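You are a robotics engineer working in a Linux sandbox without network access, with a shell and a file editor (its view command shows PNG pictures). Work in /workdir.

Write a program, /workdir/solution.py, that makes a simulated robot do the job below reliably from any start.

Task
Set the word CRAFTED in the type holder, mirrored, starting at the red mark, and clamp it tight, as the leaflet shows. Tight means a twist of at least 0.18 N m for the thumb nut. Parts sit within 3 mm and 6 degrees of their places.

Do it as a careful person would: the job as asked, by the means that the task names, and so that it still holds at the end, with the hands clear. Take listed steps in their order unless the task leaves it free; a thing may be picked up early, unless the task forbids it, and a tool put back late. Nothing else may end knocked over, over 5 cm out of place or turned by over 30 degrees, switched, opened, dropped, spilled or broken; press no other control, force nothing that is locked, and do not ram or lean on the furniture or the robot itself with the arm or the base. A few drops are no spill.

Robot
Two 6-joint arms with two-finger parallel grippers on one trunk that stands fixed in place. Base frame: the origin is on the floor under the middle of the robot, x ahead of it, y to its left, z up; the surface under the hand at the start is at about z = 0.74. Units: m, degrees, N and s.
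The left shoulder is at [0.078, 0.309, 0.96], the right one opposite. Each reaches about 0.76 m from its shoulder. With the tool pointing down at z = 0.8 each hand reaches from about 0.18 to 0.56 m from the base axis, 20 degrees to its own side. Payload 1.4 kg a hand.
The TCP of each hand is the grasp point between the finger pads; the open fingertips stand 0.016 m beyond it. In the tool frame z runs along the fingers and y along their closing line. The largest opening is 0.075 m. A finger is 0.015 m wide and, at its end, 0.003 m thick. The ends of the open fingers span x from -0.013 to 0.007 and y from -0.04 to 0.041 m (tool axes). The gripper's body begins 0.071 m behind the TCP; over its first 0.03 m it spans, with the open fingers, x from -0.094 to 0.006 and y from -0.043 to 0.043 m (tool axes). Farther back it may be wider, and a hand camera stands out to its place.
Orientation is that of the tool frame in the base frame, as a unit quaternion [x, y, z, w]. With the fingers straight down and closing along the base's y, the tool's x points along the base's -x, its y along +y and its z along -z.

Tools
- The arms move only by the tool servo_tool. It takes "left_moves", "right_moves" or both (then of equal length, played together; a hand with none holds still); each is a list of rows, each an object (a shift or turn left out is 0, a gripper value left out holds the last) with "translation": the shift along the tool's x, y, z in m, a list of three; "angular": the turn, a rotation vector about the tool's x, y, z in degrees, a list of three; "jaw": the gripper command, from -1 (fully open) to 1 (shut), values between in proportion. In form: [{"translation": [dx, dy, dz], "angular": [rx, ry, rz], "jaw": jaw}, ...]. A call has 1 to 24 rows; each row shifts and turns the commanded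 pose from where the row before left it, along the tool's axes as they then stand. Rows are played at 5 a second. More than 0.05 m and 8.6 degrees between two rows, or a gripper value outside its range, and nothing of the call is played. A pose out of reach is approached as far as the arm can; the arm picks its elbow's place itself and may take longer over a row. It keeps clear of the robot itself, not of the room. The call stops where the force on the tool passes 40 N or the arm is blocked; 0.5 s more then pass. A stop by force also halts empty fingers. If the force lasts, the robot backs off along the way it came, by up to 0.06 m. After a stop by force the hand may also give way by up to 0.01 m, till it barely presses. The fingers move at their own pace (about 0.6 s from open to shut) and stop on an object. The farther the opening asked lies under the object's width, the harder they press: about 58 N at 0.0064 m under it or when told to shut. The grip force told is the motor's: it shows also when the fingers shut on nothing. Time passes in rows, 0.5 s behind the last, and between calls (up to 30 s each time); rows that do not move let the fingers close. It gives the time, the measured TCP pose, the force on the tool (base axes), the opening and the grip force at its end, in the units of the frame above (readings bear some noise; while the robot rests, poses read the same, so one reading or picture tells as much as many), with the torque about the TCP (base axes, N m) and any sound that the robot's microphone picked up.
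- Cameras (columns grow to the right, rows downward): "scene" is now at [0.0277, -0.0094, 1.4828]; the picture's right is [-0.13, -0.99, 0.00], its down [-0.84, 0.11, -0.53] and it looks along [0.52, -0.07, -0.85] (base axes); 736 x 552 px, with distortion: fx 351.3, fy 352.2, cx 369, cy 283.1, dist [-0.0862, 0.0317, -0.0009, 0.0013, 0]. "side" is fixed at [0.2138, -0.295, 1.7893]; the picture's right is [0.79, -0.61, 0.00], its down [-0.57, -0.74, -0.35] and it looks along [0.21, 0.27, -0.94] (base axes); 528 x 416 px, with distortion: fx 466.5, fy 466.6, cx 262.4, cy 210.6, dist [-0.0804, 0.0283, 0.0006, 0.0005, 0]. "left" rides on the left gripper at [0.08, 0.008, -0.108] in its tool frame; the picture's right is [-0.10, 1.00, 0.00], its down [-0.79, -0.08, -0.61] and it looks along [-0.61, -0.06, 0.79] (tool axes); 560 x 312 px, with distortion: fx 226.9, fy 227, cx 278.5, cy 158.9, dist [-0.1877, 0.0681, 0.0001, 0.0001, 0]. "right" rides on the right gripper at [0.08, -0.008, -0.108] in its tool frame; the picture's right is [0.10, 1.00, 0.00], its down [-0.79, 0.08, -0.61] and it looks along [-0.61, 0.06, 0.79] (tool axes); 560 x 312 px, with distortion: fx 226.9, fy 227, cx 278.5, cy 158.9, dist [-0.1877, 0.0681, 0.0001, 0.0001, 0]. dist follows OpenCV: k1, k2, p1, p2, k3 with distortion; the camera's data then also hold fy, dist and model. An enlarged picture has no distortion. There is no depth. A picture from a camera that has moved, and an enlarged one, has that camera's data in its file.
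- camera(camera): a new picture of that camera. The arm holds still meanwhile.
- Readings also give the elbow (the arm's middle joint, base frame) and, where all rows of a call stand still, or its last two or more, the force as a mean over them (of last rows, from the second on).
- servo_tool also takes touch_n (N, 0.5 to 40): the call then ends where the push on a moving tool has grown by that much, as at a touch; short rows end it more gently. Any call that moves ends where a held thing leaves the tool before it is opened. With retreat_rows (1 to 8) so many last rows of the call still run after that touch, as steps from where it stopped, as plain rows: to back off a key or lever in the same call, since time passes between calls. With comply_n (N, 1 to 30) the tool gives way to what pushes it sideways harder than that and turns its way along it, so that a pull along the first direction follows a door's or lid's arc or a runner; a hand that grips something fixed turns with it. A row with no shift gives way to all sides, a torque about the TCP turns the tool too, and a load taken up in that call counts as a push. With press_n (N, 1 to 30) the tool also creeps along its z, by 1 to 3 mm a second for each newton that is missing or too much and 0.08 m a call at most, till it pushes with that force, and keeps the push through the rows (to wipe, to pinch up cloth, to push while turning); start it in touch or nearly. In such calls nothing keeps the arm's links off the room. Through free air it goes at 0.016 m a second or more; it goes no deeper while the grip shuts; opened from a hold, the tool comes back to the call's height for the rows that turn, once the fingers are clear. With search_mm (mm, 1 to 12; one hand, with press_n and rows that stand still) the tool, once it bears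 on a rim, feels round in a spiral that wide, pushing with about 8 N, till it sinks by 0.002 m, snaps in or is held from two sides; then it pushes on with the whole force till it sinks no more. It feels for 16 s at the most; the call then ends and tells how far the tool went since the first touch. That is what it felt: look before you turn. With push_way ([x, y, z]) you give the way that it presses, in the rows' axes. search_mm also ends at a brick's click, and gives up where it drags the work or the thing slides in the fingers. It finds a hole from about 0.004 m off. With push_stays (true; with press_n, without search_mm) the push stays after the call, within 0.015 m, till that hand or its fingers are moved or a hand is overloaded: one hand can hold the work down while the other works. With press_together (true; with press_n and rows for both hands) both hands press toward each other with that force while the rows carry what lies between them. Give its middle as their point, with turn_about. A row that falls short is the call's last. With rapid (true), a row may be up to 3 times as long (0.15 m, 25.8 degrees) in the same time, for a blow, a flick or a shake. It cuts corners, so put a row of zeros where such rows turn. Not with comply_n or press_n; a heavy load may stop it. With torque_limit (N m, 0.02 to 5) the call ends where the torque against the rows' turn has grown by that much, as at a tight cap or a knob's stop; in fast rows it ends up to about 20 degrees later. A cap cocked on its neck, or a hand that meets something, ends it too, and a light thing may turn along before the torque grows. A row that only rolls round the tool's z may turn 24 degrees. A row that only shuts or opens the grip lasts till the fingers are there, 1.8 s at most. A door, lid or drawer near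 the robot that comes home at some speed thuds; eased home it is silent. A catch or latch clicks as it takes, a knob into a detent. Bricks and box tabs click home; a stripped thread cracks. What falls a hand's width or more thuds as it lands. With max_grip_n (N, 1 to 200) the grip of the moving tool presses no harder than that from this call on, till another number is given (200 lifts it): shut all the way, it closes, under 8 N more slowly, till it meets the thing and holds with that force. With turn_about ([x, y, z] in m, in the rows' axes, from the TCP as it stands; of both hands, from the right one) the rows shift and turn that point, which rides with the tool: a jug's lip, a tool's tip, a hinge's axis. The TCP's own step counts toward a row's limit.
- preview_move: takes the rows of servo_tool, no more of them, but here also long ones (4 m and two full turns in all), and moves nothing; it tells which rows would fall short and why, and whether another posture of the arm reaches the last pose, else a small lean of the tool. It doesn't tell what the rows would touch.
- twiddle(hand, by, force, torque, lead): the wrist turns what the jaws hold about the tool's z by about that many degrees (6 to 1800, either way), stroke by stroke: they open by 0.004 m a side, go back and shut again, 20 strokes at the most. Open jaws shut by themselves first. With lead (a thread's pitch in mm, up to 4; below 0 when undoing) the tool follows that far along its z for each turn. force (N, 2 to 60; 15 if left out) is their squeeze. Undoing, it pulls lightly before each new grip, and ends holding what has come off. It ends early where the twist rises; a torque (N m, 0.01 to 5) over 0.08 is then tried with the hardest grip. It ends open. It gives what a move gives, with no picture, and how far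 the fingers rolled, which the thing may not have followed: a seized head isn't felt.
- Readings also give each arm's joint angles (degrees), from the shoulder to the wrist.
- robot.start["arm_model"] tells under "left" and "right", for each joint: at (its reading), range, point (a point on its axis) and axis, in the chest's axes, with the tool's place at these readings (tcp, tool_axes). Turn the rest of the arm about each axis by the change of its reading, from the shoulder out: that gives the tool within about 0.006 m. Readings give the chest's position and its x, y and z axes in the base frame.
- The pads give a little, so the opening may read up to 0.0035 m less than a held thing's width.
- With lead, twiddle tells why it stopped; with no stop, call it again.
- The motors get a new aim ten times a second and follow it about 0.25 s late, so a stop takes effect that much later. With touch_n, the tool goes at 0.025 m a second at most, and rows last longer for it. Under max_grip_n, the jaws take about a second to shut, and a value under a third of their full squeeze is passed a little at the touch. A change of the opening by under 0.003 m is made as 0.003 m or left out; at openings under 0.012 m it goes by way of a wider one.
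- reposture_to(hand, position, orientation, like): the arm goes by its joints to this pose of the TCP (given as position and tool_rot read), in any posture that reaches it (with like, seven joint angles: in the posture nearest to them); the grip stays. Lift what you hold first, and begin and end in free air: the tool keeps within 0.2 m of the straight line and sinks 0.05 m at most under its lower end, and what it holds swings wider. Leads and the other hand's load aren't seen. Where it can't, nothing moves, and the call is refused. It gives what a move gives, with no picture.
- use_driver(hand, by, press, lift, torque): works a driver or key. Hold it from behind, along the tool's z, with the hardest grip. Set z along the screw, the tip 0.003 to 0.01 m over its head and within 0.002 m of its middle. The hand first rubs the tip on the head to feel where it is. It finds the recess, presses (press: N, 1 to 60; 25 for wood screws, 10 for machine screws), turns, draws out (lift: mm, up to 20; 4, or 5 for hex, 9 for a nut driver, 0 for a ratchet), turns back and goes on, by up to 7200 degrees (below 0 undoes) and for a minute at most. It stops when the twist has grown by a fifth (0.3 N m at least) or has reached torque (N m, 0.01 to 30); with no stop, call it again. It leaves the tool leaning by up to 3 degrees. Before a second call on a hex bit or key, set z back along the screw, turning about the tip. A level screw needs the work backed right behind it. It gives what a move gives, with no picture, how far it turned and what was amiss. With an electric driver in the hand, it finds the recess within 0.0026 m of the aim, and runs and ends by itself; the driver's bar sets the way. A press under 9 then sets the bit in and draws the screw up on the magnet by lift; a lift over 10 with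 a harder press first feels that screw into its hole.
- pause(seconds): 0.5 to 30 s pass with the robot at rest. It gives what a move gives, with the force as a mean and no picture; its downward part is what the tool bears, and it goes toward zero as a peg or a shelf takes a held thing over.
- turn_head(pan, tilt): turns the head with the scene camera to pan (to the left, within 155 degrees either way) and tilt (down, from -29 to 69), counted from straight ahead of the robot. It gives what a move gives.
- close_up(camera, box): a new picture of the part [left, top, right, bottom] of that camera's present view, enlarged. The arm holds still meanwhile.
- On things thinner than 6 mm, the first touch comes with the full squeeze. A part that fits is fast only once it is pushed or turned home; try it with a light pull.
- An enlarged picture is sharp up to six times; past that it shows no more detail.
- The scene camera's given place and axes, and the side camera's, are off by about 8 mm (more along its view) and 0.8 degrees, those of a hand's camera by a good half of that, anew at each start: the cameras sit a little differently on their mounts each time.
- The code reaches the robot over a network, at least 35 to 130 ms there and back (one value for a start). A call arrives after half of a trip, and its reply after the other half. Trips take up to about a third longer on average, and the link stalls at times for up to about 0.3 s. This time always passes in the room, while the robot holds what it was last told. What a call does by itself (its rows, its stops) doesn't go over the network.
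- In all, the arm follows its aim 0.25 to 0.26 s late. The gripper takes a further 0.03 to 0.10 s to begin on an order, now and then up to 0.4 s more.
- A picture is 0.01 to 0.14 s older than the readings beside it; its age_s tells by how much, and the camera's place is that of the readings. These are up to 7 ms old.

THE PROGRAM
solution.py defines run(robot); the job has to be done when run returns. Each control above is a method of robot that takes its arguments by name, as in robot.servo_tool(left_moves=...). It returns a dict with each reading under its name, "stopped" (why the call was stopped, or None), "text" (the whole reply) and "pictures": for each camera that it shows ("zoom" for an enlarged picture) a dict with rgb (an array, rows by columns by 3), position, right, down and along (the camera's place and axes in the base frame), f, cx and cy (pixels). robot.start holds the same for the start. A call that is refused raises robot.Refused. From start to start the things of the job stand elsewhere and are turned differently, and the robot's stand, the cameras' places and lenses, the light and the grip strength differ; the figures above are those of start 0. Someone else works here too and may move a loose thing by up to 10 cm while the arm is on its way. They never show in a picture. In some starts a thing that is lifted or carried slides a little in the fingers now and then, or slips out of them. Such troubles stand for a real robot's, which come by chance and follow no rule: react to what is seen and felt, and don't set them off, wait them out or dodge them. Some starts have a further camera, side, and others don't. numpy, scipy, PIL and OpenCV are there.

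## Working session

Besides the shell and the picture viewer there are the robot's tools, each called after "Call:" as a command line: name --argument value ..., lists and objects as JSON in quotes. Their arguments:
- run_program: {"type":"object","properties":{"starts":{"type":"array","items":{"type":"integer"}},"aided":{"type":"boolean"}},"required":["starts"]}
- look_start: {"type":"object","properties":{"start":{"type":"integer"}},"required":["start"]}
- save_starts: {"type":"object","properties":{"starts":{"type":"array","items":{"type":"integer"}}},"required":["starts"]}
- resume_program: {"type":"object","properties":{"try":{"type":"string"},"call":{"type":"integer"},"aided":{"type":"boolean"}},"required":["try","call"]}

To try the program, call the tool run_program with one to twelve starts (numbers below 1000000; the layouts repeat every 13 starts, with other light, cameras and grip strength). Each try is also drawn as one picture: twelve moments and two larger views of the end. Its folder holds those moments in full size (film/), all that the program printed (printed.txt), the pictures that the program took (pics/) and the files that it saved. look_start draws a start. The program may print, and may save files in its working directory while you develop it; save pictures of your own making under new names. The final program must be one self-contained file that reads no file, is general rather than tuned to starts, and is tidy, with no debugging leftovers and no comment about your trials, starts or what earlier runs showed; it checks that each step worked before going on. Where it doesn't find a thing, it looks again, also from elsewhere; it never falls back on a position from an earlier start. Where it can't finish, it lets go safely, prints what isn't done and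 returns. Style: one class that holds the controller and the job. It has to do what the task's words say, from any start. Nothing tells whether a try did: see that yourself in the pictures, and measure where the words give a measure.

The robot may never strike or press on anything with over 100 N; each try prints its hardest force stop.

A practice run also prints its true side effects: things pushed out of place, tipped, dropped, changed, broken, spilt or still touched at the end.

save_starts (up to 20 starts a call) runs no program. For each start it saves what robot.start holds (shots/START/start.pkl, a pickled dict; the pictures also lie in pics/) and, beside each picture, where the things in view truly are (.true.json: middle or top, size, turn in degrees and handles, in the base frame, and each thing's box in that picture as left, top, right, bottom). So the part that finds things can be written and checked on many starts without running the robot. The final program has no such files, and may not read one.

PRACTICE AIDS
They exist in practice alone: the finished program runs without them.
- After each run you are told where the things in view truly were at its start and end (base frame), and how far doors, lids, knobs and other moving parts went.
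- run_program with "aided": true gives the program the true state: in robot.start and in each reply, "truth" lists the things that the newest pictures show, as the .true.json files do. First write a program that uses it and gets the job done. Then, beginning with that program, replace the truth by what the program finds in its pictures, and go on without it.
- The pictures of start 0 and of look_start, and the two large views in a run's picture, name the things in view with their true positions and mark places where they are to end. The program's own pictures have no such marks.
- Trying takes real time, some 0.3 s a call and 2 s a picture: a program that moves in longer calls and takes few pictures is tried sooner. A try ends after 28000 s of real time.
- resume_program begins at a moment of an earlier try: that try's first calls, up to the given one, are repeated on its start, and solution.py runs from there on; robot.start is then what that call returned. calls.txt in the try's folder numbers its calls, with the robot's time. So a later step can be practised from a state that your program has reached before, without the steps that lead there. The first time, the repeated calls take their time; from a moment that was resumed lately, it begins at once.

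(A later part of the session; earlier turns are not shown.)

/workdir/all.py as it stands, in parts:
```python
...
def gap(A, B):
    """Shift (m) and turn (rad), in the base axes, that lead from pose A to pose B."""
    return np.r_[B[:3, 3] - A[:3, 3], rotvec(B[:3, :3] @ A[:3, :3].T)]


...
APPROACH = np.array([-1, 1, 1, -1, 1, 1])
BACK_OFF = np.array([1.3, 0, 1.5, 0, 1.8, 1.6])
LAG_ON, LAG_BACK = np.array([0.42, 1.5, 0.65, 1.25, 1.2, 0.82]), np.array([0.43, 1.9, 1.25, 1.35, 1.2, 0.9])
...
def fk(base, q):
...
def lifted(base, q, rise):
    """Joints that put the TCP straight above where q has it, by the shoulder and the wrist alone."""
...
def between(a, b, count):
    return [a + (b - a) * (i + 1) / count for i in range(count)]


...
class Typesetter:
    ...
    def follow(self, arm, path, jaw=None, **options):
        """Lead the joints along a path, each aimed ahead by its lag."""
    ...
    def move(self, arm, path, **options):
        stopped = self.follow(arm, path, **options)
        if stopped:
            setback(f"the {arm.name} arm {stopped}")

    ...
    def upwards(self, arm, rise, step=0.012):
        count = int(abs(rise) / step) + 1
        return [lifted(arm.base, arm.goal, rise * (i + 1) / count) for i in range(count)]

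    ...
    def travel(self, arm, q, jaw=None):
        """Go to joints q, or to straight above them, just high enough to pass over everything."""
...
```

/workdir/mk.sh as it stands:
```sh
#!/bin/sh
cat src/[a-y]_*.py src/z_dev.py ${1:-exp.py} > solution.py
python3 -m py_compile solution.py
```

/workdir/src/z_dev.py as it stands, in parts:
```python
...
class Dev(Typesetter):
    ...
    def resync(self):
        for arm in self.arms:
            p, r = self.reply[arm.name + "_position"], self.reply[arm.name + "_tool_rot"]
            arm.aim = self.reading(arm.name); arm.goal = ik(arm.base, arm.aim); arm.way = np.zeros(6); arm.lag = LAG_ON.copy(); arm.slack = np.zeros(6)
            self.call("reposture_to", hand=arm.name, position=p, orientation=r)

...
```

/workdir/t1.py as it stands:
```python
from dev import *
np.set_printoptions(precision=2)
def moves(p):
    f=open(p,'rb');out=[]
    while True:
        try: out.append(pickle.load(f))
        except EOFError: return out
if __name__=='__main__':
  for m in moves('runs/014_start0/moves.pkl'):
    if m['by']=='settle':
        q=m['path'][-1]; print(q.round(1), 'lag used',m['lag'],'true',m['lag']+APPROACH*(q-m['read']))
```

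View /workdir/pics/m.png

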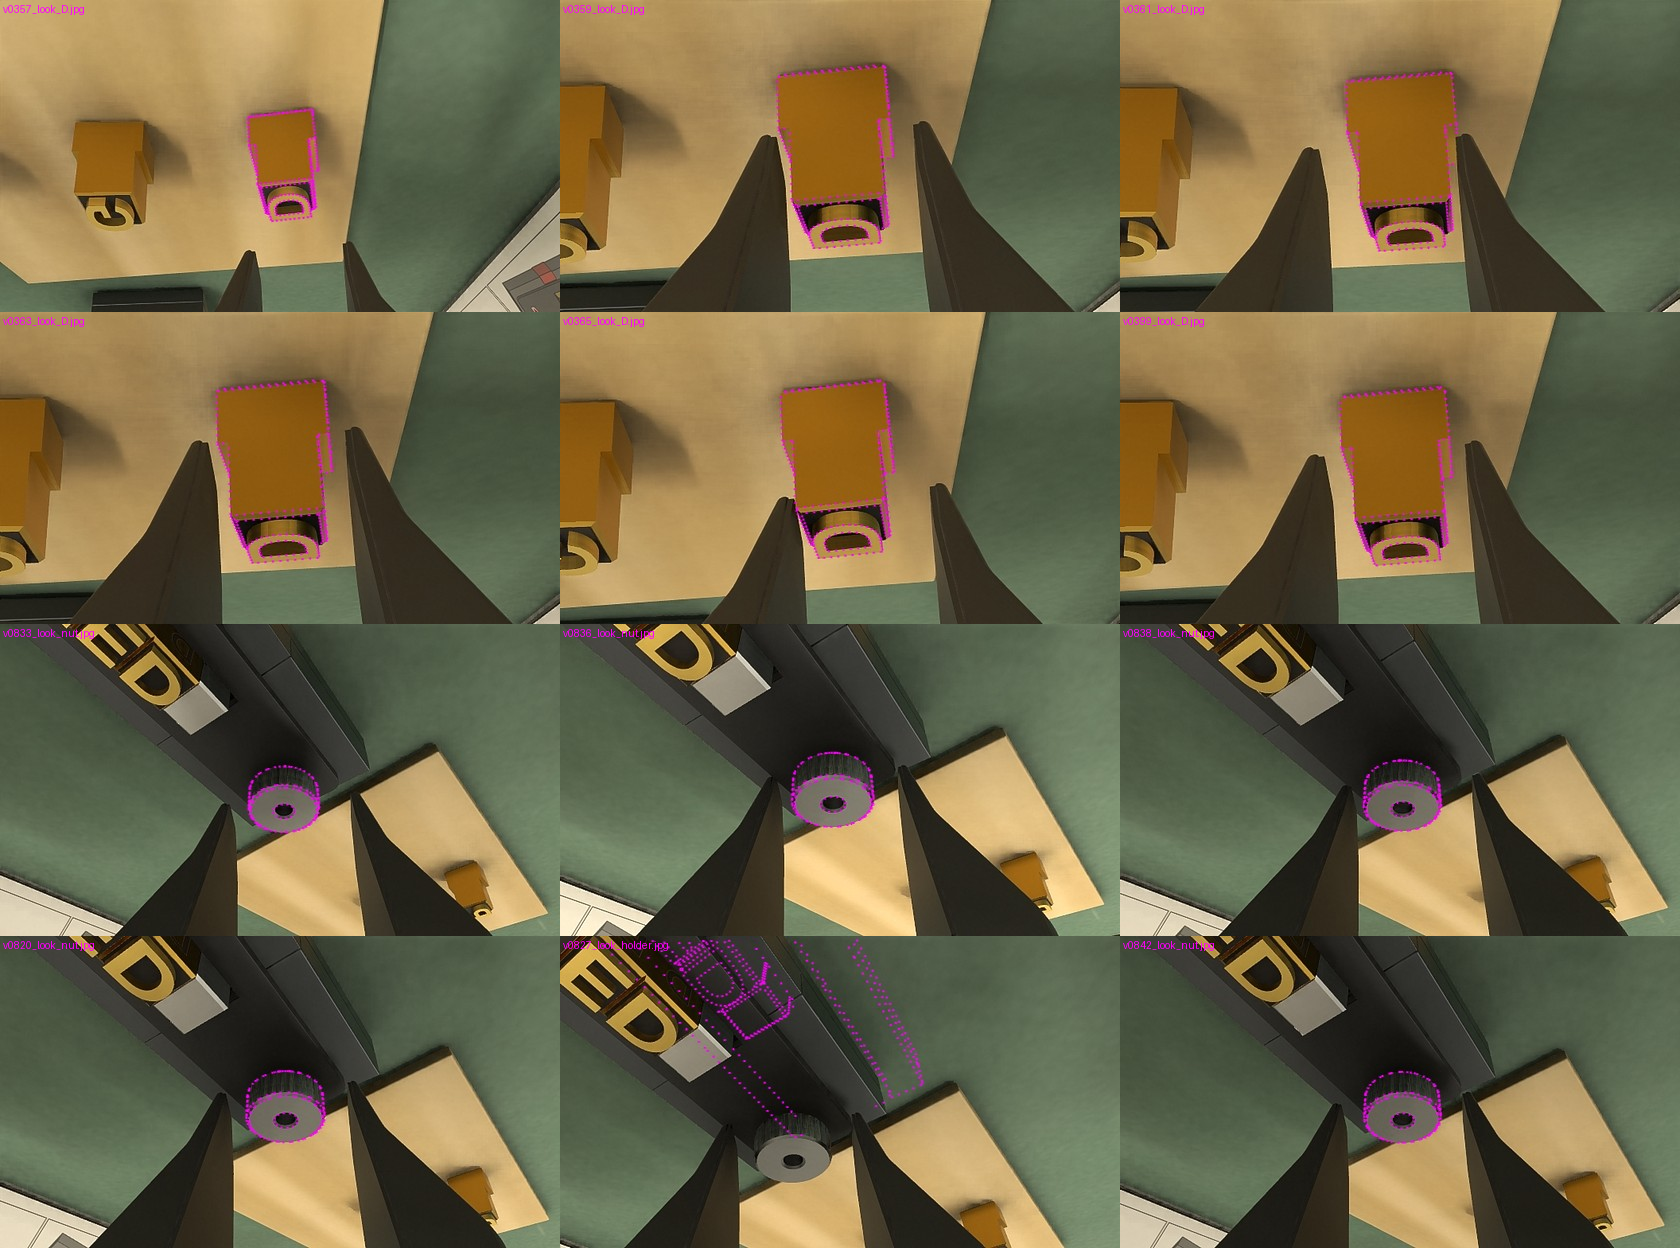

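```bash
cd /workdir && cat > t4.py <<'E'
from t1 import *
run=sys.argv[1]; ms=moves(f'runs/{run}/moves.pkl'); a,b=int(sys.argv[2]),int(sys.argv[3]); step=int(sys.argv[4]) if len(sys.argv)>4 else 1
print(len(ms))
for i,m in list(enumerate(ms))[a:b:step]:
    if len(sys.argv)>5 and m['by'] not in sys.argv[5:]: continue
    q=m['path'][-1]; base=np.array([0.06,0.3 if m['arm']=='left' else -0.3,0.96])
    print(i,m['arm'][0],m['by'][:8],len(m['path']),q.round(),'lag',m['lag'].round(1),'miss',(m['read']-q).round(1),(gap(fk(base,q),fk(base,m['read']))[:3]*1e3).round(1))
E
python3 t4.py 021_start0 0 700 1 settle | awk 'NR%3==1' | cut -c1-170
```

```text
485
15 l settle 13 [-36.  66.  52.  30. -38.  48.] lag [0.3 1.5 0.6 1.4 1.1 0.8] miss [ 0.  -0.   1.1  0.3  0.1  0.1] [-4.4  4.3 -7.1]
18 l settle 15 [-37.  66.  52.  30. -38.  48.] lag [ 0.3  1.6 -0.1  1.6  1.   0.8] miss [-0.  -0.4  0.3 -0.3  0.1  0.1] [ 0.6 -0.3  2. ]
21 l settle 15 [-37.  66.  52.  30. -38.  48.] lag [ 0.3  1.8 -0.3  1.2  0.9  0.7] miss [-0.   0.2 -0.1  0.1 -0.   0. ] [-0.4  0.  -1.2]
24 l settle 15 [-37.  66.  52.  30. -38.  48.] lag [ 0.3  1.9 -0.2  1.2  0.9  0.8] miss [-0.   0.3 -0.3  0.5 -0.   0.2] [-1.1  0.2 -1.5]
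32 l settle 15 [-14.  69.  47.  34.  16. -29.] lag [ 0.3  2.  -0.2  1.2  1.1  0.7] miss [ 0.1  0.8  0.2 -0.1 -0.3  0.1] [-2.8  0.9 -8.5]
37 l settle 12 [-41.  29. 117.  27.  29. -86.] lag [ 0.3  1.9 -0.   1.3  1.1  0.7] miss [ 0.   0.6 -0.3  0.1 -0.1 -0. ] [-0.4 -0.2 -2.8]
46 r settle 15 [ 24.  52.  70.  50.  13. -59.] lag [0.4 1.6 0.3 1.2 0.9 0.7] miss [-0.  -0.2  0.3 -0.4  0.2  0.3] [-0.1  0.6  0.3]
54 l settle 16 [-55.  40. 109.   4.  46. -61.] lag [0.3 1.5 0.3 1.4 1.2 0.7] miss [-0.1  0.  -0.3  0.4  0.1 -0.1] [-0.1 -0.9  0.8]
59 l settle 15 [-33.  60.  65.  22. -45.  49.] lag [0.3 1.7 0.1 1.4 0.9 0.7] miss [ 0.1 -0.2  0.2 -0.3 -0.1 -0.1] [0.6 0.4 1.3]
67 l settle 12 [-13.  68.  49.  27. -18.  26.] lag [0.3 1.6 0.2 1.7 0.9 0.6] miss [-0.1 -0.1 -0.4 -0.  -0.1 -0.1] [ 1.8 -1.8  3.5]
70 l settle 16 [-13.  71.  43.  32. -21.  29.] lag [ 0.3  1.7 -0.2  1.4  1.   0.6] miss [ 0.   0.3  0.4 -0.3 -0.2 -0.2] [-1.6  0.  -4.2]
89 r settle 15 [ 57.  56.  68.  56.  21. -93.] lag [0.4 1.5 0.3 1.2 0.8 0.6] miss [ 0.  -0.4  0.  -0.4 -0.   0.2] [1.3 2.4 3.4]
94 r settle 13 [ 26.  54.  67.  48.  17. -58.] lag [0.4 1.7 0.3 1.1 0.8 0.6] miss [-0.  -0.2  0.2 -0.3  0.1 -0.1] [0.3 0.3 0.8]
102 l settle 12 [-21.  65.  51.  47.   3. -15.] lag [ 0.3  1.4 -0.1  1.3  1.   0.8] miss [-0.  -0.5 -0.1 -0.1 -0.   0.1] [ 2.2 -1.2  5. ]
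107 l settle 12 [-46.  35. 106.  35. -16.  88.] lag [0.3 1.6 0.3 1.4 1.  0.8] miss [-0.   0.3 -0.1  0.1 -0.   0. ] [-0.4  0.3 -1.6]
128 r settle 13 [ 28.  57.  60.  53.  13. -55.] lag [0.4 1.6 0.3 1.2 0.9 0.6] miss [-0.  -0.3  0.7 -0.5  0.2  0. ] [-0.7 -0.1 -0.3]
131 r settle 15 [ 28.  57.  60.  52.  13. -55.] lag [0.4 1.5 0.1 1.  0.8 0.6] miss [-0.1 -0.2  0.1  0.1  0.2 -0.3] [ 0.1 -0.2  1.5]
141 l settle 13 [-34.  64.  50.  46. -27.  56.] lag [0.3 1.5 0.3 1.3 1.  0.6] miss [ 0.  -0.2  1.   0.1  0.  -0.1] [-3.7  2.8 -3.5]
144 l settle 15 [-34.  64.  50.  46. -27.  56.] lag [ 0.3  1.9 -0.1  1.2  0.9  0.8] miss [ 0.1 -0.2 -0.  -0.2 -0.2  0. ] [ 1.4 -0.4  2.4]
147 l settle 15 [-34.  63.  51.  46. -26.  56.] lag [ 0.3  2.  -0.3  1.   1.   0.7] miss [-0.   0.4 -0.2  0.3  0.3  0.1] [-1.   1.1 -3.5]
150 l settle 15 [-34.  63.  51.  46. -26.  56.] lag [ 0.3  1.9 -0.5  1.1  1.   0.7] miss [-0.  -0.4  0.1 -0.3  0.1 -0.1] [ 1.5 -1.1  3.6]
158 l settle 15 [ -9.  67.  47.  55. -30.  74.] lag [ 0.3  1.8 -0.4  0.8  1.1  0.7] miss [ 0.   0.2 -0.3  0.8  0.1 -0. ] [-2.   0.8 -0.6]
164 l settle 12 [ -9.  67.  47.  54. -30.  74.] lag [ 0.3  1.9 -0.5  0.7  1.   0.7] miss [ 0.1 -0.1 -0.3  0.4 -0.1  0.1] [0.4 0.5 2. ]
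167 l settle 15 [ -9.  68.  46.  55. -30.  74.] lag [ 0.3  1.9 -0.3  1.1  1.   0.8] miss [ 0.   0.5 -0.3  0.5  0.  -0.1] [-2.5  0.5 -4. ]
173 l settle 16 [ -9.  67.  47.  54. -30.  73.] lag [ 0.3  1.5 -0.4  1.1  1.   0.7] miss [ 0.1 -0.2  0.5 -0.1 -0.2 -0. ] [-1.5  0.4 -0.7]
178 l settle 15 [-32.  60.  56.  44. -27.  59.] lag [ 0.3  1.8 -0.3  1.1  1.   0.7] miss [ 0.  -0.  -0.1  0.1 -0.   0.1] [0.1 0.3 0.5]
181 l settle 15 [-33.  62.  53.  46. -28.  59.] lag [ 0.3  1.6 -0.5  1.   0.9  0.7] miss [-0.   0.3 -0.4  0.4  0.   0. ] [-0.5 -0.1 -1. ]
189 r settle 15 [-10.  69.  48.  31.   5.  -9.] lag [0.4 1.6 0.2 1.2 0.8 0.6] miss [-0.1 -0.4 -0.2 -0.2 -0.  -0.1] [ 2.7 -1.4  5.5]
194 r settle 15 [ 27.  52.  68.  41.  26. -52.] lag [0.4 1.8 0.1 1.1 0.8 0.6] miss [-0.1  0.5 -0.1  0.2  0.1  0. ] [-1.  -1.3 -3.7]
197 r settle 15 [ 27.  53.  67.  41.  26. -53.] lag [0.4 1.5 0.3 1.5 0.8 0.6] miss [-0.1 -0.2  0.2 -0.2  0.   0.1] [ 0.6 -0.1  1.2]
200 r settle 15 [ 27.  53.  67.  42.  26. -53.] lag [0.4 1.6 0.3 1.3 0.8 0.6] miss [-0.   0.   0.2 -0.1  0.  -0.2] [-0.3 -0.3 -1.2]
208 r settle 12 [ -4.  66.  50.  61. -15.  86.] lag [0.4 1.6 0.2 1.3 0.8 0.6] miss [ 0.1 -0.5  0.8 -0.3 -0.3  0. ] [-1.1 -0.1  1. ]
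211 r settle 15 [ -3.  65.  52.  60. -16.  86.] lag [ 0.5  2.1 -0.1  1.1  1.   0.6] miss [-0.1  0.1  0.1 -0.4  0.2 -0.3] [ 0.4 -0.  -1.3]
221 r settle 15 [ -3.  64.  55.  58. -16.  86.] lag [0.4 1.8 0.1 1.  0.9 0.6] miss [ 0.   0.3 -0.2  0.1  0.  -0.1] [-0.4  0.5 -1.7]
226 r settle 15 [ 26.  56.  61.  54.  14. -57.] lag [0.4 1.6 0.  1.2 0.8 0.6] miss [ 0.1  0.5  0.2  0.  -0.2 -0.1] [-2.4 -1.1 -5.1]
229 r settle 15 [ 27.  56.  62.  53.  13. -57.] lag [ 0.4  1.6 -0.1  1.1  0.9  0.5] miss [ 0.   0.1 -0.2  0.1  0.1 -0. ] [0.2 0.5 0.3]
233 r settle 15 [ 27.  57.  63.  52.  14. -57.] lag [ 0.4  1.5 -0.   1.   0.8  0.5] miss [ 0.1  0.1 -0.3  0.2 -0.2  0. ] [0.7 0.8 0.9]
236 r settle 16 [ 27.  56.  63.  52.  13. -57.] lag [0.4 1.5 0.1 1.1 0.9 0.5] miss [ 0.1 -0.2  0.1 -0.2 -0.   0. ] [0.5 0.9 1.1]
239 r settle 15 [ 27.  56.  63.  52.  13. -57.] lag [ 0.4  1.4 -0.1  1.   0.8  0.5] miss [-0.  -0.3 -0.2  0.1  0.2 -0.1] [1.5 1.  3.5]
242 r settle 15 [ 27.  56.  63.  52.  13. -57.] lag [0.4 1.6 0.2 1.1 0.8 0.5] miss [-0.1  0.2 -0.   0.3  0.1 -0.1] [-1.6 -0.9 -1.6]
249 r settle 16 [  3.  27. 127.  11.   5. -24.] lag [0.4 1.5 0.3 1.4 0.9 0.6] miss [-0.   0.1 -0.1  0.4  0.2  0. ] [-1.6  0.2 -0.6]
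254 r settle 15 [ 17.  46.  82.  48. -15.  80.] lag [0.3 1.4 0.3 1.3 0.8 0.6] miss [ 0.1  0.  -0.  -0.1 -0.1  0.1] [0.7 0.9 0. ]
257 r settle 15 [ 17.  46.  82.  49. -16.  80.] lag [0.4 1.5 0.3 1.1 0.7 0.7] miss [-0.1  0.   0.  -0.2 -0.  -0.1] [ 0.5 -0.6 -0.3]
264 r settle 16 [ -6.  48.  86.  42.  19. -82.] lag [0.4 1.6 0.2 0.9 0.9 0.6] miss [-0.   0.1 -0.3  0.4 -0.1 -0.3] [-0.  -0.7  0.5]
269 r settle 16 [35. 63. 49. 46.  2. -5.] lag [0.4 1.6 0.2 1.2 0.8 0.6] miss [-0.   0.1  0.4  0.2  0.2  0. ] [-2.6 -1.5 -3.3]
273 r settle 16 [36. 64. 48. 47.  2. -5.] lag [ 0.4  1.5 -0.1  1.3  0.8  0.6] miss [ 0.   0.3  0.1 -0.  -0.   0.1] [-1.2 -0.4 -3. ]
276 r settle 15 [36. 64. 48. 47.  2. -5.] lag [ 0.4  1.6 -0.1  1.   0.9  0.6] miss [-0.  -0.1  0.1 -0.1  0.1  0. ] [-0.1  0.   0.4]
387 l settle 14 [-33.  71.  34.  72.  15. -92.] lag [ 0.3  1.5 -0.3  1.2  0.9  0.8] miss [ 0.  -0.4  0.9 -0.5 -0.2  0.2] [-1.   0.1 -0.4]
393 l settle 15 [-33.  72.  32.  73.  16. -92.] lag [ 0.3  1.9 -0.5  0.9  1.1  0.8] miss [-0.1  0.1  0.6 -0.1 -0.  -0. ] [-2.4  0.4 -3.4]
398 l settle 15 [-33.  73.  29.  74.  15. -92.] lag [ 0.3  2.1 -0.5  0.5  1.1  0.8] miss [ 0.1  0.8 -0.8  0.6 -0.1 -0. ] [-1.1  1.2 -3.5]
406 l settle 16 [-33.  73.  31.  74.  16. -92.] lag [ 0.3  1.5 -0.3  0.4  1.2  0.9] miss [-0.1  0.1  0.4  0.3 -0.  -0.1] [-2.8  0.9 -2.4]
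411 l settle 16 [-33.  73.  28.  75.  16. -92.] lag [ 0.3  1.6 -0.5  0.6  1.2  0.9] miss [-0.1  0.   0.5 -0.3  0.1  0. ] [-1.   0.3 -2.5]
416 l settle 15 [-33.  71.  35.  71.  15. -92.] lag [ 0.3  2.  -0.5  0.1  1.2  0.8] miss [ -0.5  -9.6  20.4 -14.2   1.4  -1.6] [-7.5  4.7 -5.4]
422 l settle 14 [-33.  70.  37.  70.  16. -92.] lag [-0.1  2.7 -0.5  0.1  0.1  2. ] miss [ -0.1  -8.4  18.7 -14.2   0.2  -0.5] [-4.9  3.  -7.7]
426 l settle 16 [-33.  70.  37.  70.  16. -92.] lag [-0.1  2.7 -0.5  0.1  0.   2. ] miss [  0.1  -8.5  18.8 -14.7   0.2  -0.3] [-2.1  2.7 -7.2]
433 l settle 16 [-33.  70.  37.  70.  16. -92.] lag [-0.1  2.7 -0.5  0.1  0.   2. ] miss [ -0.1  -8.7  19.1 -14.4   0.3  -0.2] [-5.1  3.4 -7.1]
440 l settle 15 [-33.  70.  37.  70.  16. -92.] lag [-0.2  2.7 -0.5  0.1  0.   2. ] miss [  0.1  -8.6  18.9 -14.4   0.2  -0.4] [-3.9  3.8 -7.5]
446 l settle 14 [-33.  69.  38.  69.  16. -92.] lag [-0.1  2.7 -0.5  0.1  0.   2. ] miss [  0.   -8.1  17.9 -13.7  -0.   -0.2] [-4.7  3.1 -7.5]
450 l settle 15 [-33.  70.  37.  70.  16. -92.] lag [-0.2  2.7 -0.5  0.1  0.   2. ] miss [ -0.   -8.8  19.3 -14.6   0.2  -0.4] [-4.5  3.8 -7.3]
457 l settle 15 [-33.  70.  37.  70.  16. -92.] lag [-0.2  2.7 -0.5  0.1  0.   2. ] miss [  0.1  -8.9  19.4 -14.3   0.1  -0.2] [-5.7  4.8 -7. ]
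464 l settle 15 [-33.  70.  37.  70.  16. -92.] lag [-0.2  2.7 -0.5  0.1  0.   2. ] miss [  0.   -8.4  18.5 -13.8   0.2  -0.3] [-5.1  4.  -7. ]
470 l settle 14 [-33.  69.  38.  69.  16. -92.] lag [-0.2  2.7 -0.5  0.1  0.   2. ] miss [ -0.   -8.4  18.4 -13.7   0.1  -0.6] [-5.7  3.9 -7.2]
474 l settle 15 [-33.  70.  37.  70.  16. -92.] lag [-0.2  2.7 -0.5  0.1  0.   2. ] miss [  0.   -8.3  18.4 -14.    0.2  -0.3] [-3.8  3.5 -7.5]
481 l settle 16 [-33.  70.  37.  70.  16. -92.] lag [-0.2  2.7 -0.5  0.1  0.   2. ] miss [  0.   -8.5  18.9 -14.5   0.2  -0.4] [-3.7  3.6 -7.4]
```

```bash
cd /workdir && python3 t4.py 021_start0 409 423 | cut -c1-170; cat > t5.py <<'E'
from t1 import *
import matplotlib
E
python3 -c "import matplotlib" 2>&1; cat plot.py | head -30
cat > t5.py <<'E'
from t1 import *
for run in sys.argv[1:]:
    ms=moves(f'runs/{run}/moves.pkl')
    for arm in ('left','right'):
        S=[m for m in ms if m['by']=='settle' and m['arm']==arm and len(m['path'])>=12 and np.abs(m['read']-m['path'][-1]).max()<3]
        Q=np.array([m['path'][-1] for m in S]); L=np.array([m['lag']+APPROACH*(m['path'][-1]-m['read']) for m in S])
        same=np.linalg.norm(np.diff(Q,axis=0),axis=1)<4
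        print(run,arm,len(S),'mean',L.mean(0),'sd',L.std(0),'rep sd',np.diff(L,axis=0)[same].std(0)/1.414)
        print(np.corrcoef(np.diff(L,axis=0)[same].T)[1:4,1:4].round(2).tolist())
E
python3 t5.py 021_start0 021_start2 019_start0
```

```text
485
409 l run_down 24 [-33.  73.  31.  72. -14.  89.] lag [ 0.3  1.6 -0.5  0.6  1.2  0.9] miss [ 0.  -0.2 -0.9 -0.9 -0.2 -1.5] [ 5.8 -4.   6.1]
410 l wind_bac 24 [-33.  74.  29.  74.  16. -92.] lag [ 0.3  1.6 -0.5  0.6  1.2  0.9] miss [-0.1 -0.4  0.6 -0.8  0.1  0.3] [ 1.4 -1.4  0.9]
411 l settle 16 [-33.  73.  28.  75.  16. -92.] lag [ 0.3  1.6 -0.5  0.6  1.2  0.9] miss [-0.1  0.   0.5 -0.3  0.1  0. ] [-1.   0.3 -2.5]
412 l settle 15 [-33.  75.  27.  75.  16. -92.] lag [ 0.3  1.6 -0.5  0.5  1.2  0.9] miss [ 0.  -0.7  1.4 -0.8  0.   0.1] [-0.   0.5 -0.2]
413 l settle 16 [-33.  75.  26.  76.  16. -92.] lag [ 0.3  1.9 -0.5  0.2  1.2  0.9] miss [ 0.  -0.3  1.4 -0.5 -0.   0.1] [-1.9  1.8 -3.7]
414 l run_down 24 [-33.  75.  27.  75. -14.  89.] lag [ 0.3  2.  -0.5  0.1  1.2  0.8] miss [ 0.  -2.1 -0.1 -2.2 -0.1 -1.2] [12.4 -8.2 20.5]
415 l wind_bac 24 [-33.  76.  24.  77.  16. -92.] lag [ 0.3  2.  -0.5  0.1  1.2  0.8] miss [ -0.4 -12.9  26.6 -18.8   2.2  -0.8] [ 0.2  2.7 -1.8]
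416 l settle 15 [-33.  71.  35.  71.  15. -92.] lag [ 0.3  2.  -0.5  0.1  1.2  0.8] miss [ -0.5  -9.6  20.4 -14.2   1.4  -1.6] [-7.5  4.7 -5.4]
417 l settle 15 [-33.  70.  36.  71.  16. -92.] lag [ 0.1  2.7 -0.5  0.1  0.6  1.5] miss [ -0.3  -8.9  19.6 -14.1   0.8  -1. ] [-6.4  4.  -7.4]
418 l settle 15 [-33.  71.  35.  71.  16. -92.] lag [ 0.   2.7 -0.5  0.1  0.3  1.8] miss [ -0.1  -9.   19.6 -14.8   0.4  -0.4] [-4.   2.7 -7. ]
419 l let_go 6 [-34.  59.  54.  60.  16. -92.] lag [-0.1  2.7 -0.5  0.1  0.1  2. ] miss [ -0.4  -7.1  14.5 -12.9   0.8  -1.2] [-2.2 -0.2 -0.3]
420 l travel 19 [ 40.  -5. 105.  73.   0.   0.] lag [-0.1  2.7 -0.5  0.1  0.1  2. ] miss [  9.   -7.6  13.8 -10.5  -5.9   6.6] [-27.    6.6 -32.7]
421 l travel 19 [-33.  67.  39.  71.  16. -91.] lag [-0.1  2.7 -0.5  0.1  0.1  2. ] miss [ -0.6  -8.9  20.3 -15.   -0.3  -0.6] [-11.3   0.  -11.5]
422 l settle 14 [-33.  70.  37.  70.  16. -92.] lag [-0.1  2.7 -0.5  0.1  0.1  2. ] miss [ -0.1  -8.4  18.7 -14.2   0.2  -0.5] [-4.9  3.  -7.7]
Traceback (most recent call last):
  File "<string>", line 1, in <module>
    import matplotlib
ModuleNotFoundError: No module named 'matplotlib'
import numpy as np, cv2
def plot(series,W=420,H=300,title='',dots=True):
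    im=np.full((H,W,3),255,np.uint8)
    X=np.concatenate([np.asarray(s[0],float) for s in series]);Y=np.concatenate([np.asarray(s[1],float) for s in series])
    x0,x1,y0,y1=X.min(),X.max()+1e-9,Y.min(),Y.max()+1e-9
    cols=[(200,0,0),(0,0,220),(0,150,0),(0,150,200),(150,0,150),(0,0,0)]
    for k,(x,y) in enumerate(series):
        P=np.c_[45+(np.asarray(x)-x0)/(x1-x0)*(W-55),H-20-(np.asarray(y)-y0)/(y1-y0)*(H-40)].astype(np.int32)
        cv2.polylines(im,[P],False,cols[k%6],1,cv2.LINE_AA)
        if dots:
            for p in P: cv2.circle(im,tuple(map(int,p)),2,cols[k%6],-1)
    for t,p in ((f'{y1:.2f}',(0,25)),(f'{y0:.2f}',(0,H-20)),(f'{x0:.2f}',(40,H-4)),(f'{x1:.2f}',(W-50,H-4)),(title,(80,14))):
        cv2.putText(im,t,p,0,0.4,(0,0,0),1,cv2.LINE_AA)
    return im
def grid(ims,cols,out=None):
    H=max(i.shape[0] for i in ims);W=max(i.shape[1] for i in ims)
    rows=(len(ims)+cols-1)//cols; m=np.zeros((rows*H,cols*W,3),np.uint8)
    for j,i in enumerate(ims):
        if i.ndim==2: i=np.dstack([i]*3)
        m[j//cols*H:j//cols*H+i.shape[0],j%cols*W:j%cols*W+i.shape[1]]=i
    if out: cv2.imwrite(out,m)
    return m
021_start0 left 80 mean [ 0.3   1.73 -0.29  1.1   1.03  0.75] sd [0.04 0.33 0.57 0.48 0.15 0.13] rep sd [0.04 0.31 0.4  0.35 0.13 0.12]
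[[1.0, -0.58, -0.65], [-0.58, 1.0, 0.75], [-0.65, 0.75, 1.0]]
021_start0 right 78 mean [0.42 1.61 0.12 1.14 0.83 0.59] sd [0.05 0.25 0.24 0.23 0.12 0.11] rep sd [0.05 0.21 0.18 0.19 0.1  0.12]
[[1.0, -0.07, -0.62], [-0.07, 1.0, 0.39], [-0.62, 0.39, 1.0]]
021_start2 left 104 mean [0.34 1.59 0.37 0.94 0.99 0.68] sd [0.07 0.35 0.43 0.36 0.13 0.13] rep sd [0.07 0.39 0.47 0.38 0.1  0.12]
[[1.0, -0.72, -0.77], [-0.72, 1.0, 0.8], [-0.77, 0.8, 1.0]]
021_start2 right 72 mean [0.34 1.7  0.   1.19 0.88 0.67] sd [0.07 0.42 0.51 0.42 0.14 0.11] rep sd [0.06 0.42 0.52 0.43 0.09 0.11]
[[1.0, -0.83, -0.85], [-0.83, 1.0, 0.8], [-0.85, 0.8, 1.0]]Traceback (most recent call last):
  File "/workdir/t5.py", line 7, in <module>
    same=np.linalg.norm(np.diff(Q,axis=0),axis=1)<4
         ~~~~~~~~~~~~~~^^^^^^^^^^^^^^^^^^^^^^^^^^
    return sqrt(add.reduce(s, axis=axis, keepdims=keepdims))
                ~~~~~~~~~~^^^^^^^^^^^^^^^^^^^^^^^^^^^^^^^^^
numpy.exceptions.AxisError: axis 1 is out of bounds for array of dimension 1
```

```bash
cd /workdir && cat > t5.py <<'E'
from t1 import *
run,arm,a,b=sys.argv[1],sys.argv[2],int(sys.argv[3]),int(sys.argv[4])
ms=moves(f'runs/{run}/moves.pkl'); base=np.array([0.06,0.3 if arm=='left' else -0.3,0.96])
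for i,m in list(enumerate(ms))[a:b]:
    if m['arm']!=arm: continue
    q=m['path'][-1]; cmd=q+m['way']*np.where(m['way']==APPROACH,m['lag'],LAG_BACK)
    if m['by']!='settle': print(i,m['by']); continue
    print(i,len(m['path']),q[1:4].round(1),'way',m['way'].astype(int),'used',m['lag'][1:4].round(2),'true',(APPROACH*(cmd-m['read']))[1:4].round(2),'cart',(gap(fk(base,cmd),fk(base,m['read']))[:3]*1e3).round(1), np.degrees(gap(fk(base,cmd),fk(base,m['read']))[3:]).round(1))
E
python3 t5.py 021_start0 left 139 182 | cut -c1-170;  python3 t5.py 021_start0 right 224 245 | cut -c1-170
```

```text
139 take
140 travel
141 13 [63.6 50.1 46.2] way [-1  1  1 -1  1  1] used [1.5  0.32 1.3 ] true [ 1.71 -0.69  1.36] cart [-3.8  2.4 11.8] [-0.6  1.2  0.6]
142 15 [63.6 50.1 46.2] way [-1  1  1 -1  1  1] used [ 1.58 -0.09  1.33] true [1.96 0.07 1.1 ] cart [ 0.3 -1.1 18.5] [-1.3  0.2  0.6]
143 15 [63.6 50.1 46.2] way [-1  1  1 -1  1  1] used [ 1.73 -0.02  1.24] true [ 2.1  -0.14  1.05] cart [ 0.3 -0.3 18.6] [-1.1  0.2  0.8]
144 15 [63.6 50.1 46.2] way [-1  1  1 -1  1  1] used [ 1.88 -0.07  1.16] true [ 2.1  -0.07  0.98] cart [ 1.1 -0.5 19.3] [-1.4  0.1  0.6]
145 15 [63.1 51.2 45.6] way [-1  1  1 -1  1  1] used [ 1.97 -0.07  1.09] true [ 1.6  -0.08  1.16] cart [-0.6  0.6 14.1] [-0.9  0.6  0.6]
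146 15 [63.1 51.2 45.6] way [-1  1  1 -1  1  1] used [ 1.82 -0.07  1.12] true [ 2.15 -0.74  0.77] cart [-1.   0.3 16.2] [-1.2  0.4  0.5]
147 15 [63.1 51.2 45.6] way [-1  1  1 -1  1  1] used [ 1.95 -0.34  0.98] true [ 1.54 -0.18  1.26] cart [-1.5  1.2 12.8] [-0.6  0.7  0.6]
148 15 [63.1 51.2 45.6] way [-1  1  1 -1  1  1] used [ 1.79 -0.28  1.09] true [ 1.69 -0.59  1.31] cart [-3.4  1.7 12.2] [-0.7  1.1  0.4]
149 16 [63.  51.4 45.6] way [-1  1  1 -1  1  1] used [ 1.75 -0.4   1.18] true [ 2.11 -0.61  1.09] cart [-1.6  0.9 16.2] [-1.   0.6  0.5]
150 15 [63.  51.4 45.6] way [-1  1  1 -1  1  1] used [ 1.89 -0.48  1.14] true [ 2.29 -0.58  0.81] cart [-0.3 -0.1 18.4] [-1.2  0.2  0.6]
151 15 [63.  51.4 45.6] way [-1  1  1 -1  1  1] used [ 2.05 -0.52  1.01] true [ 1.88 -0.44  1.07] cart [-1.3  0.9 15.1] [-1.1  0.7  0.6]
152 lower
153 slide
154 let_go
155 travel
156 travel
157 12 [67.3 46.7 54.6] way [-1  1  1 -1  1  1] used [ 1.98 -0.49  1.04] true [ 1.44 -0.35  0.52] cart [ 0.3 -1.  12.2] [-1.3 -0.1  0.6]
158 15 [67.5 46.5 54.8] way [-1  1  1 -1  1  1] used [ 1.77 -0.43  0.83] true [ 1.58 -0.1   1.58] cart [-2.3  0.4 13.9] [-1.   0.6  0.8]
159 16 [67.7 46.  54.9] way [-1  1  1 -1  1  1] used [ 1.69 -0.3   1.13] true [1.05 0.03 1.12] cart [-1.4  0.4  9.8] [-1.   0.5  0.7]
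160 16 [67.4 46.4 54.7] way [-1  1  1 -1  1  1] used [ 1.43 -0.17  1.13] true [ 2.65 -1.16  0.06] cart [ 1.8 -0.6 19.5] [-1.3 -0.8  0.8]
161 let_go
162 travel
163 travel
164 12 [67.2 46.9 54. ] way [-1  1  1 -1  1  1] used [ 1.92 -0.55  0.7 ] true [ 1.99 -0.25  1.06] cart [ 0.5  0.3 17.3] [-1.3 -0.2  0.7]
165 15 [67.9 45.6 55.1] way [-1  1  1 -1  1  1] used [ 1.95 -0.43  0.85] true [ 1.67 -0.14  1.76] cart [-3.   0.4 14.5] [-1.1  0.8  0.8]
166 16 [68.1 45.2 55.3] way [-1  1  1 -1  1  1] used [ 1.84 -0.31  1.21] true [ 2.09 -0.22  0.91] cart [ 1.3 -0.7 18.3] [-1.1 -0.4  0.8]
167 15 [67.9 45.7 54.9] way [-1  1  1 -1  1  1] used [ 1.94 -0.28  1.09] true [ 1.4  -0.02  1.58] cart [-2.5  0.3 12.6] [-1.   0.8  0.9]
168 let_go
169 travel
170 travel
171 12 [66.7 48.  53.4] way [-1  1  1 -1  1  1] used [ 1.72 -0.17  1.29] true [ 1.77 -0.63  1.02] cart [-1.8  0.3 13.3] [-1.   0.3  0.5]
172 15 [67.1 47.1 54.1] way [-1  1  1 -1  1  1] used [ 1.74 -0.36  1.18] true [ 1.18 -0.36  1.03] cart [-2.6  0.5  9.1] [-0.9  0.7  0.8]
173 16 [67.1 47.2 54.1] way [-1  1  1 -1  1  1] used [ 1.52 -0.36  1.12] true [ 1.69 -0.86  1.01] cart [-3.4  0.7 11.5] [-1.1  0.7  0.8]
174 take
175 travel
176 14 [60.4 55.7 44.4] way [-1  1  1 -1  1  1] used [ 1.59 -0.55  1.08] true [ 1.89 -0.02  1.23] cart [-0.   0.3 17. ] [-1.1  0.3  0.5]
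177 15 [60.4 55.7 44.4] way [-1  1  1 -1  1  1] used [ 1.71 -0.34  1.14] true [ 1.82 -0.17  1.11] cart [-0.8  0.3 15.5] [-1.   0.5  0.7]
178 15 [60.4 55.7 44.4] way [-1  1  1 -1  1  1] used [ 1.75 -0.27  1.13] true [ 1.79 -0.2   1.27] cart [-1.2  1.  15. ] [-1.   0.6  0.6]
179 15 [62.  53.3 46.1] way [-1  1  1 -1  1  1] used [ 1.77 -0.24  1.19] true [ 1.47 -0.5   0.94] cart [-1.9  1.3 10.8] [-0.7  0.7  0.4]
180 15 [62.  53.3 46.1] way [-1  1  1 -1  1  1] used [ 1.65 -0.35  1.09] true [ 1.53 -0.69  0.85] cart [-2.3  1.9 10.4] [-0.6  0.9  0.8]
181 15 [62.  53.3 46.1] way [-1  1  1 -1  1  1] used [ 1.6  -0.48  0.99] true [ 1.28 -0.05  1.4 ] cart [-2.4  1.3 11. ] [-0.6  1.   0.6]
224 travel
225 15 [56.4 61.3 53.7] way [-1  1  1 -1  1  1] used [1.73 0.1  1.06] true [ 1.4  -0.04  1.43] cart [-2.2  0.2 11.1] [-0.7 -0.4  0.9]
226 15 [56.4 61.3 53.7] way [-1  1  1 -1  1  1] used [1.6  0.04 1.21] true [ 1.09 -0.15  1.26] cart [-2.8 -0.2  8. ] [-1.  -0.3  1. ]
227 15 [56.4 61.3 53.7] way [-1  1  1 -1  1  1] used [ 1.39 -0.04  1.23] true [ 1.27 -0.23  1.37] cart [-2.8 -1.2  9.2] [-0.9 -0.2  0.8]
228 15 [56.4 61.3 53.7] way [-1  1  1 -1  1  1] used [ 1.34 -0.11  1.28] true [ 1.97 -0.17  0.72] cart [ 1.4  1.4 15.5] [-0.3 -1.5  0.7]
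229 15 [56.2 62.2 53.1] way [-1  1  1 -1  1  1] used [ 1.59 -0.13  1.06] true [1.53 0.05 1.16] cart [-0.3  0.9 12.7] [-0.5 -0.9  0.8]
230 15 [56.7 62.3 52.6] way [-1  1  1 -1  1  1] used [ 1.57 -0.06  1.1 ] true [ 1.53 -0.17  1.01] cart [-0.6  0.6 11.8] [-0.6 -0.8  0.8]
231 lower
232 16 [56.6 62.8 52.1] way [-1  1  1 -1  1  1] used [ 1.55 -0.1   1.06] true [1.53 0.15 0.99] cart [ 0.9  1.7 13.1] [-0.4 -1.1  0.8]
233 15 [56.6 62.8 52.1] way [-1  1  1 -1  1  1] used [ 1.55 -0.    1.03] true [1.48 0.34 1.19] cart [ 0.8  1.9 13.5] [-0.6 -1.1  0.9]
234 15 [56.6 62.8 52.1] way [-1  1  1 -1  1  1] used [1.52 0.14 1.1 ] true [1.67 0.28 1.  ] cart [ 2.2  1.6 14.9] [-0.3 -1.4  0.8]
235 15 [56.6 62.8 52.1] way [-1  1  1 -1  1  1] used [1.58 0.2  1.06] true [ 1.42 -0.02  1.1 ] cart [-0.2  0.1 11.4] [-0.7 -0.8  0.8]
236 16 [56.2 63.2 51.9] way [-1  1  1 -1  1  1] used [1.52 0.11 1.08] true [1.68 0.03 0.88] cart [ 1.1  1.8 13.9] [-0.4 -1.3  0.8]
237 15 [56.2 63.2 51.9] way [-1  1  1 -1  1  1] used [1.58 0.08 1.  ] true [ 1.3  -0.08  1.16] cart [-1.5  0.5 10.2] [-0.7 -0.5  0.7]
238 15 [56.2 63.2 51.9] way [-1  1  1 -1  1  1] used [1.47 0.02 1.06] true [ 1.34 -0.17  0.97] cart [-1.1  0.5 10.1] [-0.6 -0.6  0.7]
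239 15 [56.2 63.2 51.9] way [-1  1  1 -1  1  1] used [ 1.42 -0.06  1.03] true [1.72 0.15 1.09] cart [ 1.   1.8 14.7] [-0.2 -1.1  0.8]
240 15 [56.4 63.1 51.8] way [-1  1  1 -1  1  1] used [1.54 0.03 1.05] true [1.78 0.16 0.87] cart [ 2.1  2.1 15.3] [-0.3 -1.5  0.7]
241 15 [56.4 63.1 51.8] way [-1  1  1 -1  1  1] used [1.64 0.08 0.98] true [1.48 0.27 1.27] cart [ 0.7  0.7 13.2] [-0.4 -0.9  0.8]
242 15 [56.4 63.1 51.8] way [-1  1  1 -1  1  1] used [1.57 0.16 1.1 ] true [1.38 0.18 1.42] cart [-0.8  0.3 11.9] [-0.5 -0.6  0.8]
243 15 [56.4 63.1 51.8] way [-1  1  1 -1  1  1] used [1.5  0.17 1.23] true [1.51 0.07 1.05] cart [ 0.3  1.1 12.6] [-0.6 -1.   0.7]
244 lower
```

```bash
cd /workdir && cat > exp.py <<'E'


def run(robot):
    J = Dev(robot)
    arm = J.arms[0]
    q = lifted(arm.base, np.array([-34, 63.1, 51.2, 45.6, -26, 56]), 0.07)
    J.travel(arm, q)
    arm.lag = np.array([0.35, 1.7, 0.1, 1.1, 1.0, 0.7])
    top = lifted(arm.base, q, 0.036) - APPROACH * BACK_OFF; middle = lifted(arm.base, q, 0.021)
    def part(ks): return [middle + (q - middle) * k for k in ks]
    first = [top - APPROACH * 0.2, top] + between(top, middle, 5)
    V = {"now": first + between(middle, q, 5), "taper": first + part([0.2, 0.4, 0.6, 0.75, 0.87, 0.95, 1]),
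         "slow": first + between(middle, q, 10), "fast": [top - APPROACH * 0.2, top] + between(top, q, 4),
         "taper2": first + part([0.2, 0.4, 0.55, 0.68, 0.78, 0.86, 0.92, 0.96, 0.985, 1]), "straight": [top - APPROACH * 0.2, top] + between(top, q, 12)}
    base = fk(arm.base, q)
    for name, path in V.items():
        R = []
        for k in range(8):
            J.move(arm, J.upwards(arm, 0.036) + path); R.append(np.r_[arm.read - q, gap(base, fk(arm.base, arm.read))[:3] * 1e3])
        print(name, "mean", np.mean(R, 0).round(2), "sd", np.std(R, 0).round(2))
    for k in range(5):
        short = q - APPROACH * np.array([0.2, 0.7, 0.8, 0.8, 0.4, 0.4])
        J.move(arm, J.upwards(arm, 0.036) + [top - APPROACH * 0.2, top] + between(top, short, 10))
        out = [((arm.read - q) * APPROACH)]
        for i in range(4):
            J.move(arm, between(arm.goal, arm.goal + APPROACH * np.maximum((q - arm.read) * APPROACH, 0) * 0.8, 2)); out.append((arm.read - q) * APPROACH)
        print("creep", *[o[1:4].round(2).tolist() for o in out], out[-1][[0, 4, 5]].round(2), (gap(base, fk(arm.base, arm.read))[:3] * 1e3).round(1))
    for tag, start, step in (("elbow", [-33, 55, 40, 60, 16, -60], [0, 1, -2, 1, 0, 0]), ("wrist", [-33, 35, 70, 74, 16, -60], [0, 0, 0, 2, 0, 0])):
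        J.resync(); J.travel(arm, np.array(start, float))
        for i in range(14):
            J.follow(arm, [arm.goal + step])
            extra = [l for l in J.reply["text"].split("\n") if not l.startswith(("left_", "right_", "chest", "head", "t:", "truth")) and "allow a turn" not in l]
            if extra and len(extra[0]) > 40 or np.abs(arm.read - arm.goal).max() > 3:
                print(tag, arm.goal.round(1), arm.read.round(1), J.reply["stopped"], [k for k in J.reply if not k.startswith(("left_", "right_"))], extra)
                if np.abs(arm.read - arm.goal).max() > 3: break
E
./mk.sh
```

```text
(no output)
```

Call:
run_program --starts '[2]'

```text
start 2: the program ran to its end; ended at 253 s after 98 calls; force stops 0; side effects: none; picture: runs/022_start2/film.png
truly, at the start (base frame, m): type holder middle [0.503, 0.021, 0.758], turned -91.0 degrees; brass letter c middle [0.519, 0.34, 0.761], turned -93.0 degrees; brass letter r middle [0.691, 0.289, 0.755], turned -115.0 degrees; brass letter a middle [0.404, 0.225, 0.748], turned -109.0 degrees; brass letter f middle [0.563, 0.14, 0.755], turned 61.0 degrees; brass letter t middle [0.498, 0.18, 0.761], turned -8.0 degrees; brass letter e middle [0.485, 0.327, 0.761], turned 22.0 degrees; brass letter d middle [0.573, 0.21, 0.761], turned 172.0 degrees; blank spacer middle [0.566, -0.086, 0.752], turned -63.0 degrees; clamp plate middle [0.575, -0.235, 0.756], turned -90.0 degrees; thumb nut middle [0.505, -0.23, 0.751], turned 90.0 degrees; thumb nut middle [0.43, -0.024, 0.745], turned 42.0 degrees; brass letter p middle [0.459, 0.285, 0.761], turned 81.0 degrees; yellow duster middle [0.541, 0.534, 0.75], its own corners [[0.682, 0.457, 0.741], [0.616, 0.642, 0.741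], [0.437, 0.636, 0.743], [0.431, 0.46, 0.741]], 58% lying open; brass letter g middle [0.512, 0.278, 0.761], turned -102.0 degrees; clamp plate board middle [0.54, -0.235, 0.747], turned -90.0 degrees
truly, at the end (base frame, m): type holder middle [0.503, 0.021, 0.758], turned -91.0 degrees; brass letter c middle [0.519, 0.34, 0.761], turned -93.0 degrees; brass letter r middle [0.691, 0.289, 0.755], turned -115.0 degrees; brass letter a middle [0.404, 0.225, 0.748], turned -109.0 degrees; brass letter f middle [0.563, 0.14, 0.755], turned 61.0 degrees; brass letter t middle [0.498, 0.18, 0.761], turned -8.0 degrees; brass letter e middle [0.485, 0.327, 0.761], turned 22.0 degrees; brass letter d middle [0.573, 0.21, 0.761], turned 172.0 degrees; blank spacer middle [0.566, -0.086, 0.752], turned -63.0 degrees; clamp plate middle [0.575, -0.235, 0.756], turned -90.0 degrees; thumb nut middle [0.505, -0.23, 0.751], turned 90.0 degrees; thumb nut middle [0.43, -0.024, 0.745], turned 42.0 degrees; brass letter p middle [0.459, 0.285, 0.761], turned 81.0 degrees; brass letter g middle [0.512, 0.278, 0.761], turned -102.0 degrees; letter board middle [0.512, 0.278, 0.743], turned -97.0 degrees; clamp plate board middle [0.54, -0.235, 0.747], turned -90.0 degrees
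ean [-0.    0.04 -0.49 -0.2   0.05 -0.08  2.3  -1.48  2.63] sd [0.06 0.34 0.5  0.39 0.12 0.1  0.9  0.5  1.81]
taper mean [-0.04 -0.05 -0.16 -0.44  0.05 -0.13  1.85 -1.57  1.9 ] sd [0.03 0.22 0.5  0.38 0.08 0.1  0.97 0.62 1.79]
slow mean [ 0.   -0.02 -0.06 -0.52  0.03  0.01  2.04 -1.22  1.16] sd [0.04 0.33 0.3  0.22 0.06 0.11 0.74 0.59 2.71]
fast mean [ 0.06  0.12 -0.74  0.11 -0.16 -0.06  2.02 -1.28  2.98] sd [0.09 0.21 0.43 0.37 0.05 0.15 0.87 0.59 1.39]
taper2 mean [-0.04 -0.04 -0.12 -0.54  0.03 -0.05  2.01 -1.78  1.78] sd [0.03 0.31 0.45 0.25 0.09 0.15 0.61 0.62 1.71]
straight mean [ 0.11 -0.16 -0.28 -0.47 -0.15 -0.02  3.11 -1.29  3.81] sd [0.05 0.15 0.26 0.16 0.11 0.1  0.72 0.51 1.42]
creep [-0.41, -0.66, -0.58] [-0.16, -1.12, -0.28] [-0.0, -0.54, 0.29] [0.15, -0.37, 0.02] [0.06, 0.93, 0.36] [-0.    0.15  0.4 ] [-1.5  1.8 -5.5]
creep [-0.31, -1.91, -1.05] [-0.51, 0.23, 0.27] [-0.1, 0.32, 0.66] [0.08, 0.35, 0.67] [0.25, 0.01, 0.33] [ 0.03 -0.03  0.51] [ 0.9 -0.8 -2. ]
creep [-1.09, -0.56, 0.11] [-0.0, -0.67, -0.06] [-0.07, 0.03, 0.17] [-0.08, 0.13, 0.13] [0.05, -0.09, -0.06] [ 0.1   0.16 -0.09] [-0.3 -0.4 -0.2]
creep [-0.99, -0.61, 0.03] [-0.06, -0.61, 0.02] [0.35, -0.52, -0.05] [0.34, -0.12, -0.13] [0.32, -0.02, -0.06] [0.11 0.02 0.29] [-0.9 -0.4 -3. ]
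creep [-0.08, -1.49, -0.82] [-0.16, -0.55, 0.08] [-0.09, 0.52, 0.41] [0.04, 0.3, 0.28] [0.07, 0.3, 0.3] [ 0.05 -0.    0.02] [-0.4 -0.3 -2. ]
elbow [-33.  65.  20.  70.  16. -60.] [-32.9  62.6  23.8  68.   16.1 -60.1] None ['stopped', 'text', 't', "left joints allow a turn about the tool's z of", 'chest position', 'chest axes', 'head pan, tilt', 'pictures'] []
wrist [-33.  35.  70.  88.  16. -60.] [-32.9  34.3  71.2  86.4  16.  -59.5] None ['stopped', 'text', 't', 'left hand out of reach, approached as far as the arm can', "left joints allow a turn about the tool's z of", 'chest position', 'chest axes', 'head pan, tilt', 'pictures'] ['left hand out of reach, approached as far as the arm can: row 1 (row 1: joint 4 at its end (1 is at the shoulder); short by 0.003 m and 1.0 degrees)']
wrist [-33.  35.  70.  90.  16. -60.] [-32.9  34.3  71.7  86.6  16.  -59.5] None ['stopped', 'text', 't', 'left hand out of reach, approached as far as the arm can', "left joints allow a turn about the tool's z of", 'chest position', 'chest axes', 'head pan, tilt', 'pictures'] ['left hand out of reach, approached as far as the arm can: row 1 (row 1: joint 4 at its end (1 is at the shoulder); short by 0.006 m and 2.0 degrees)']
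```

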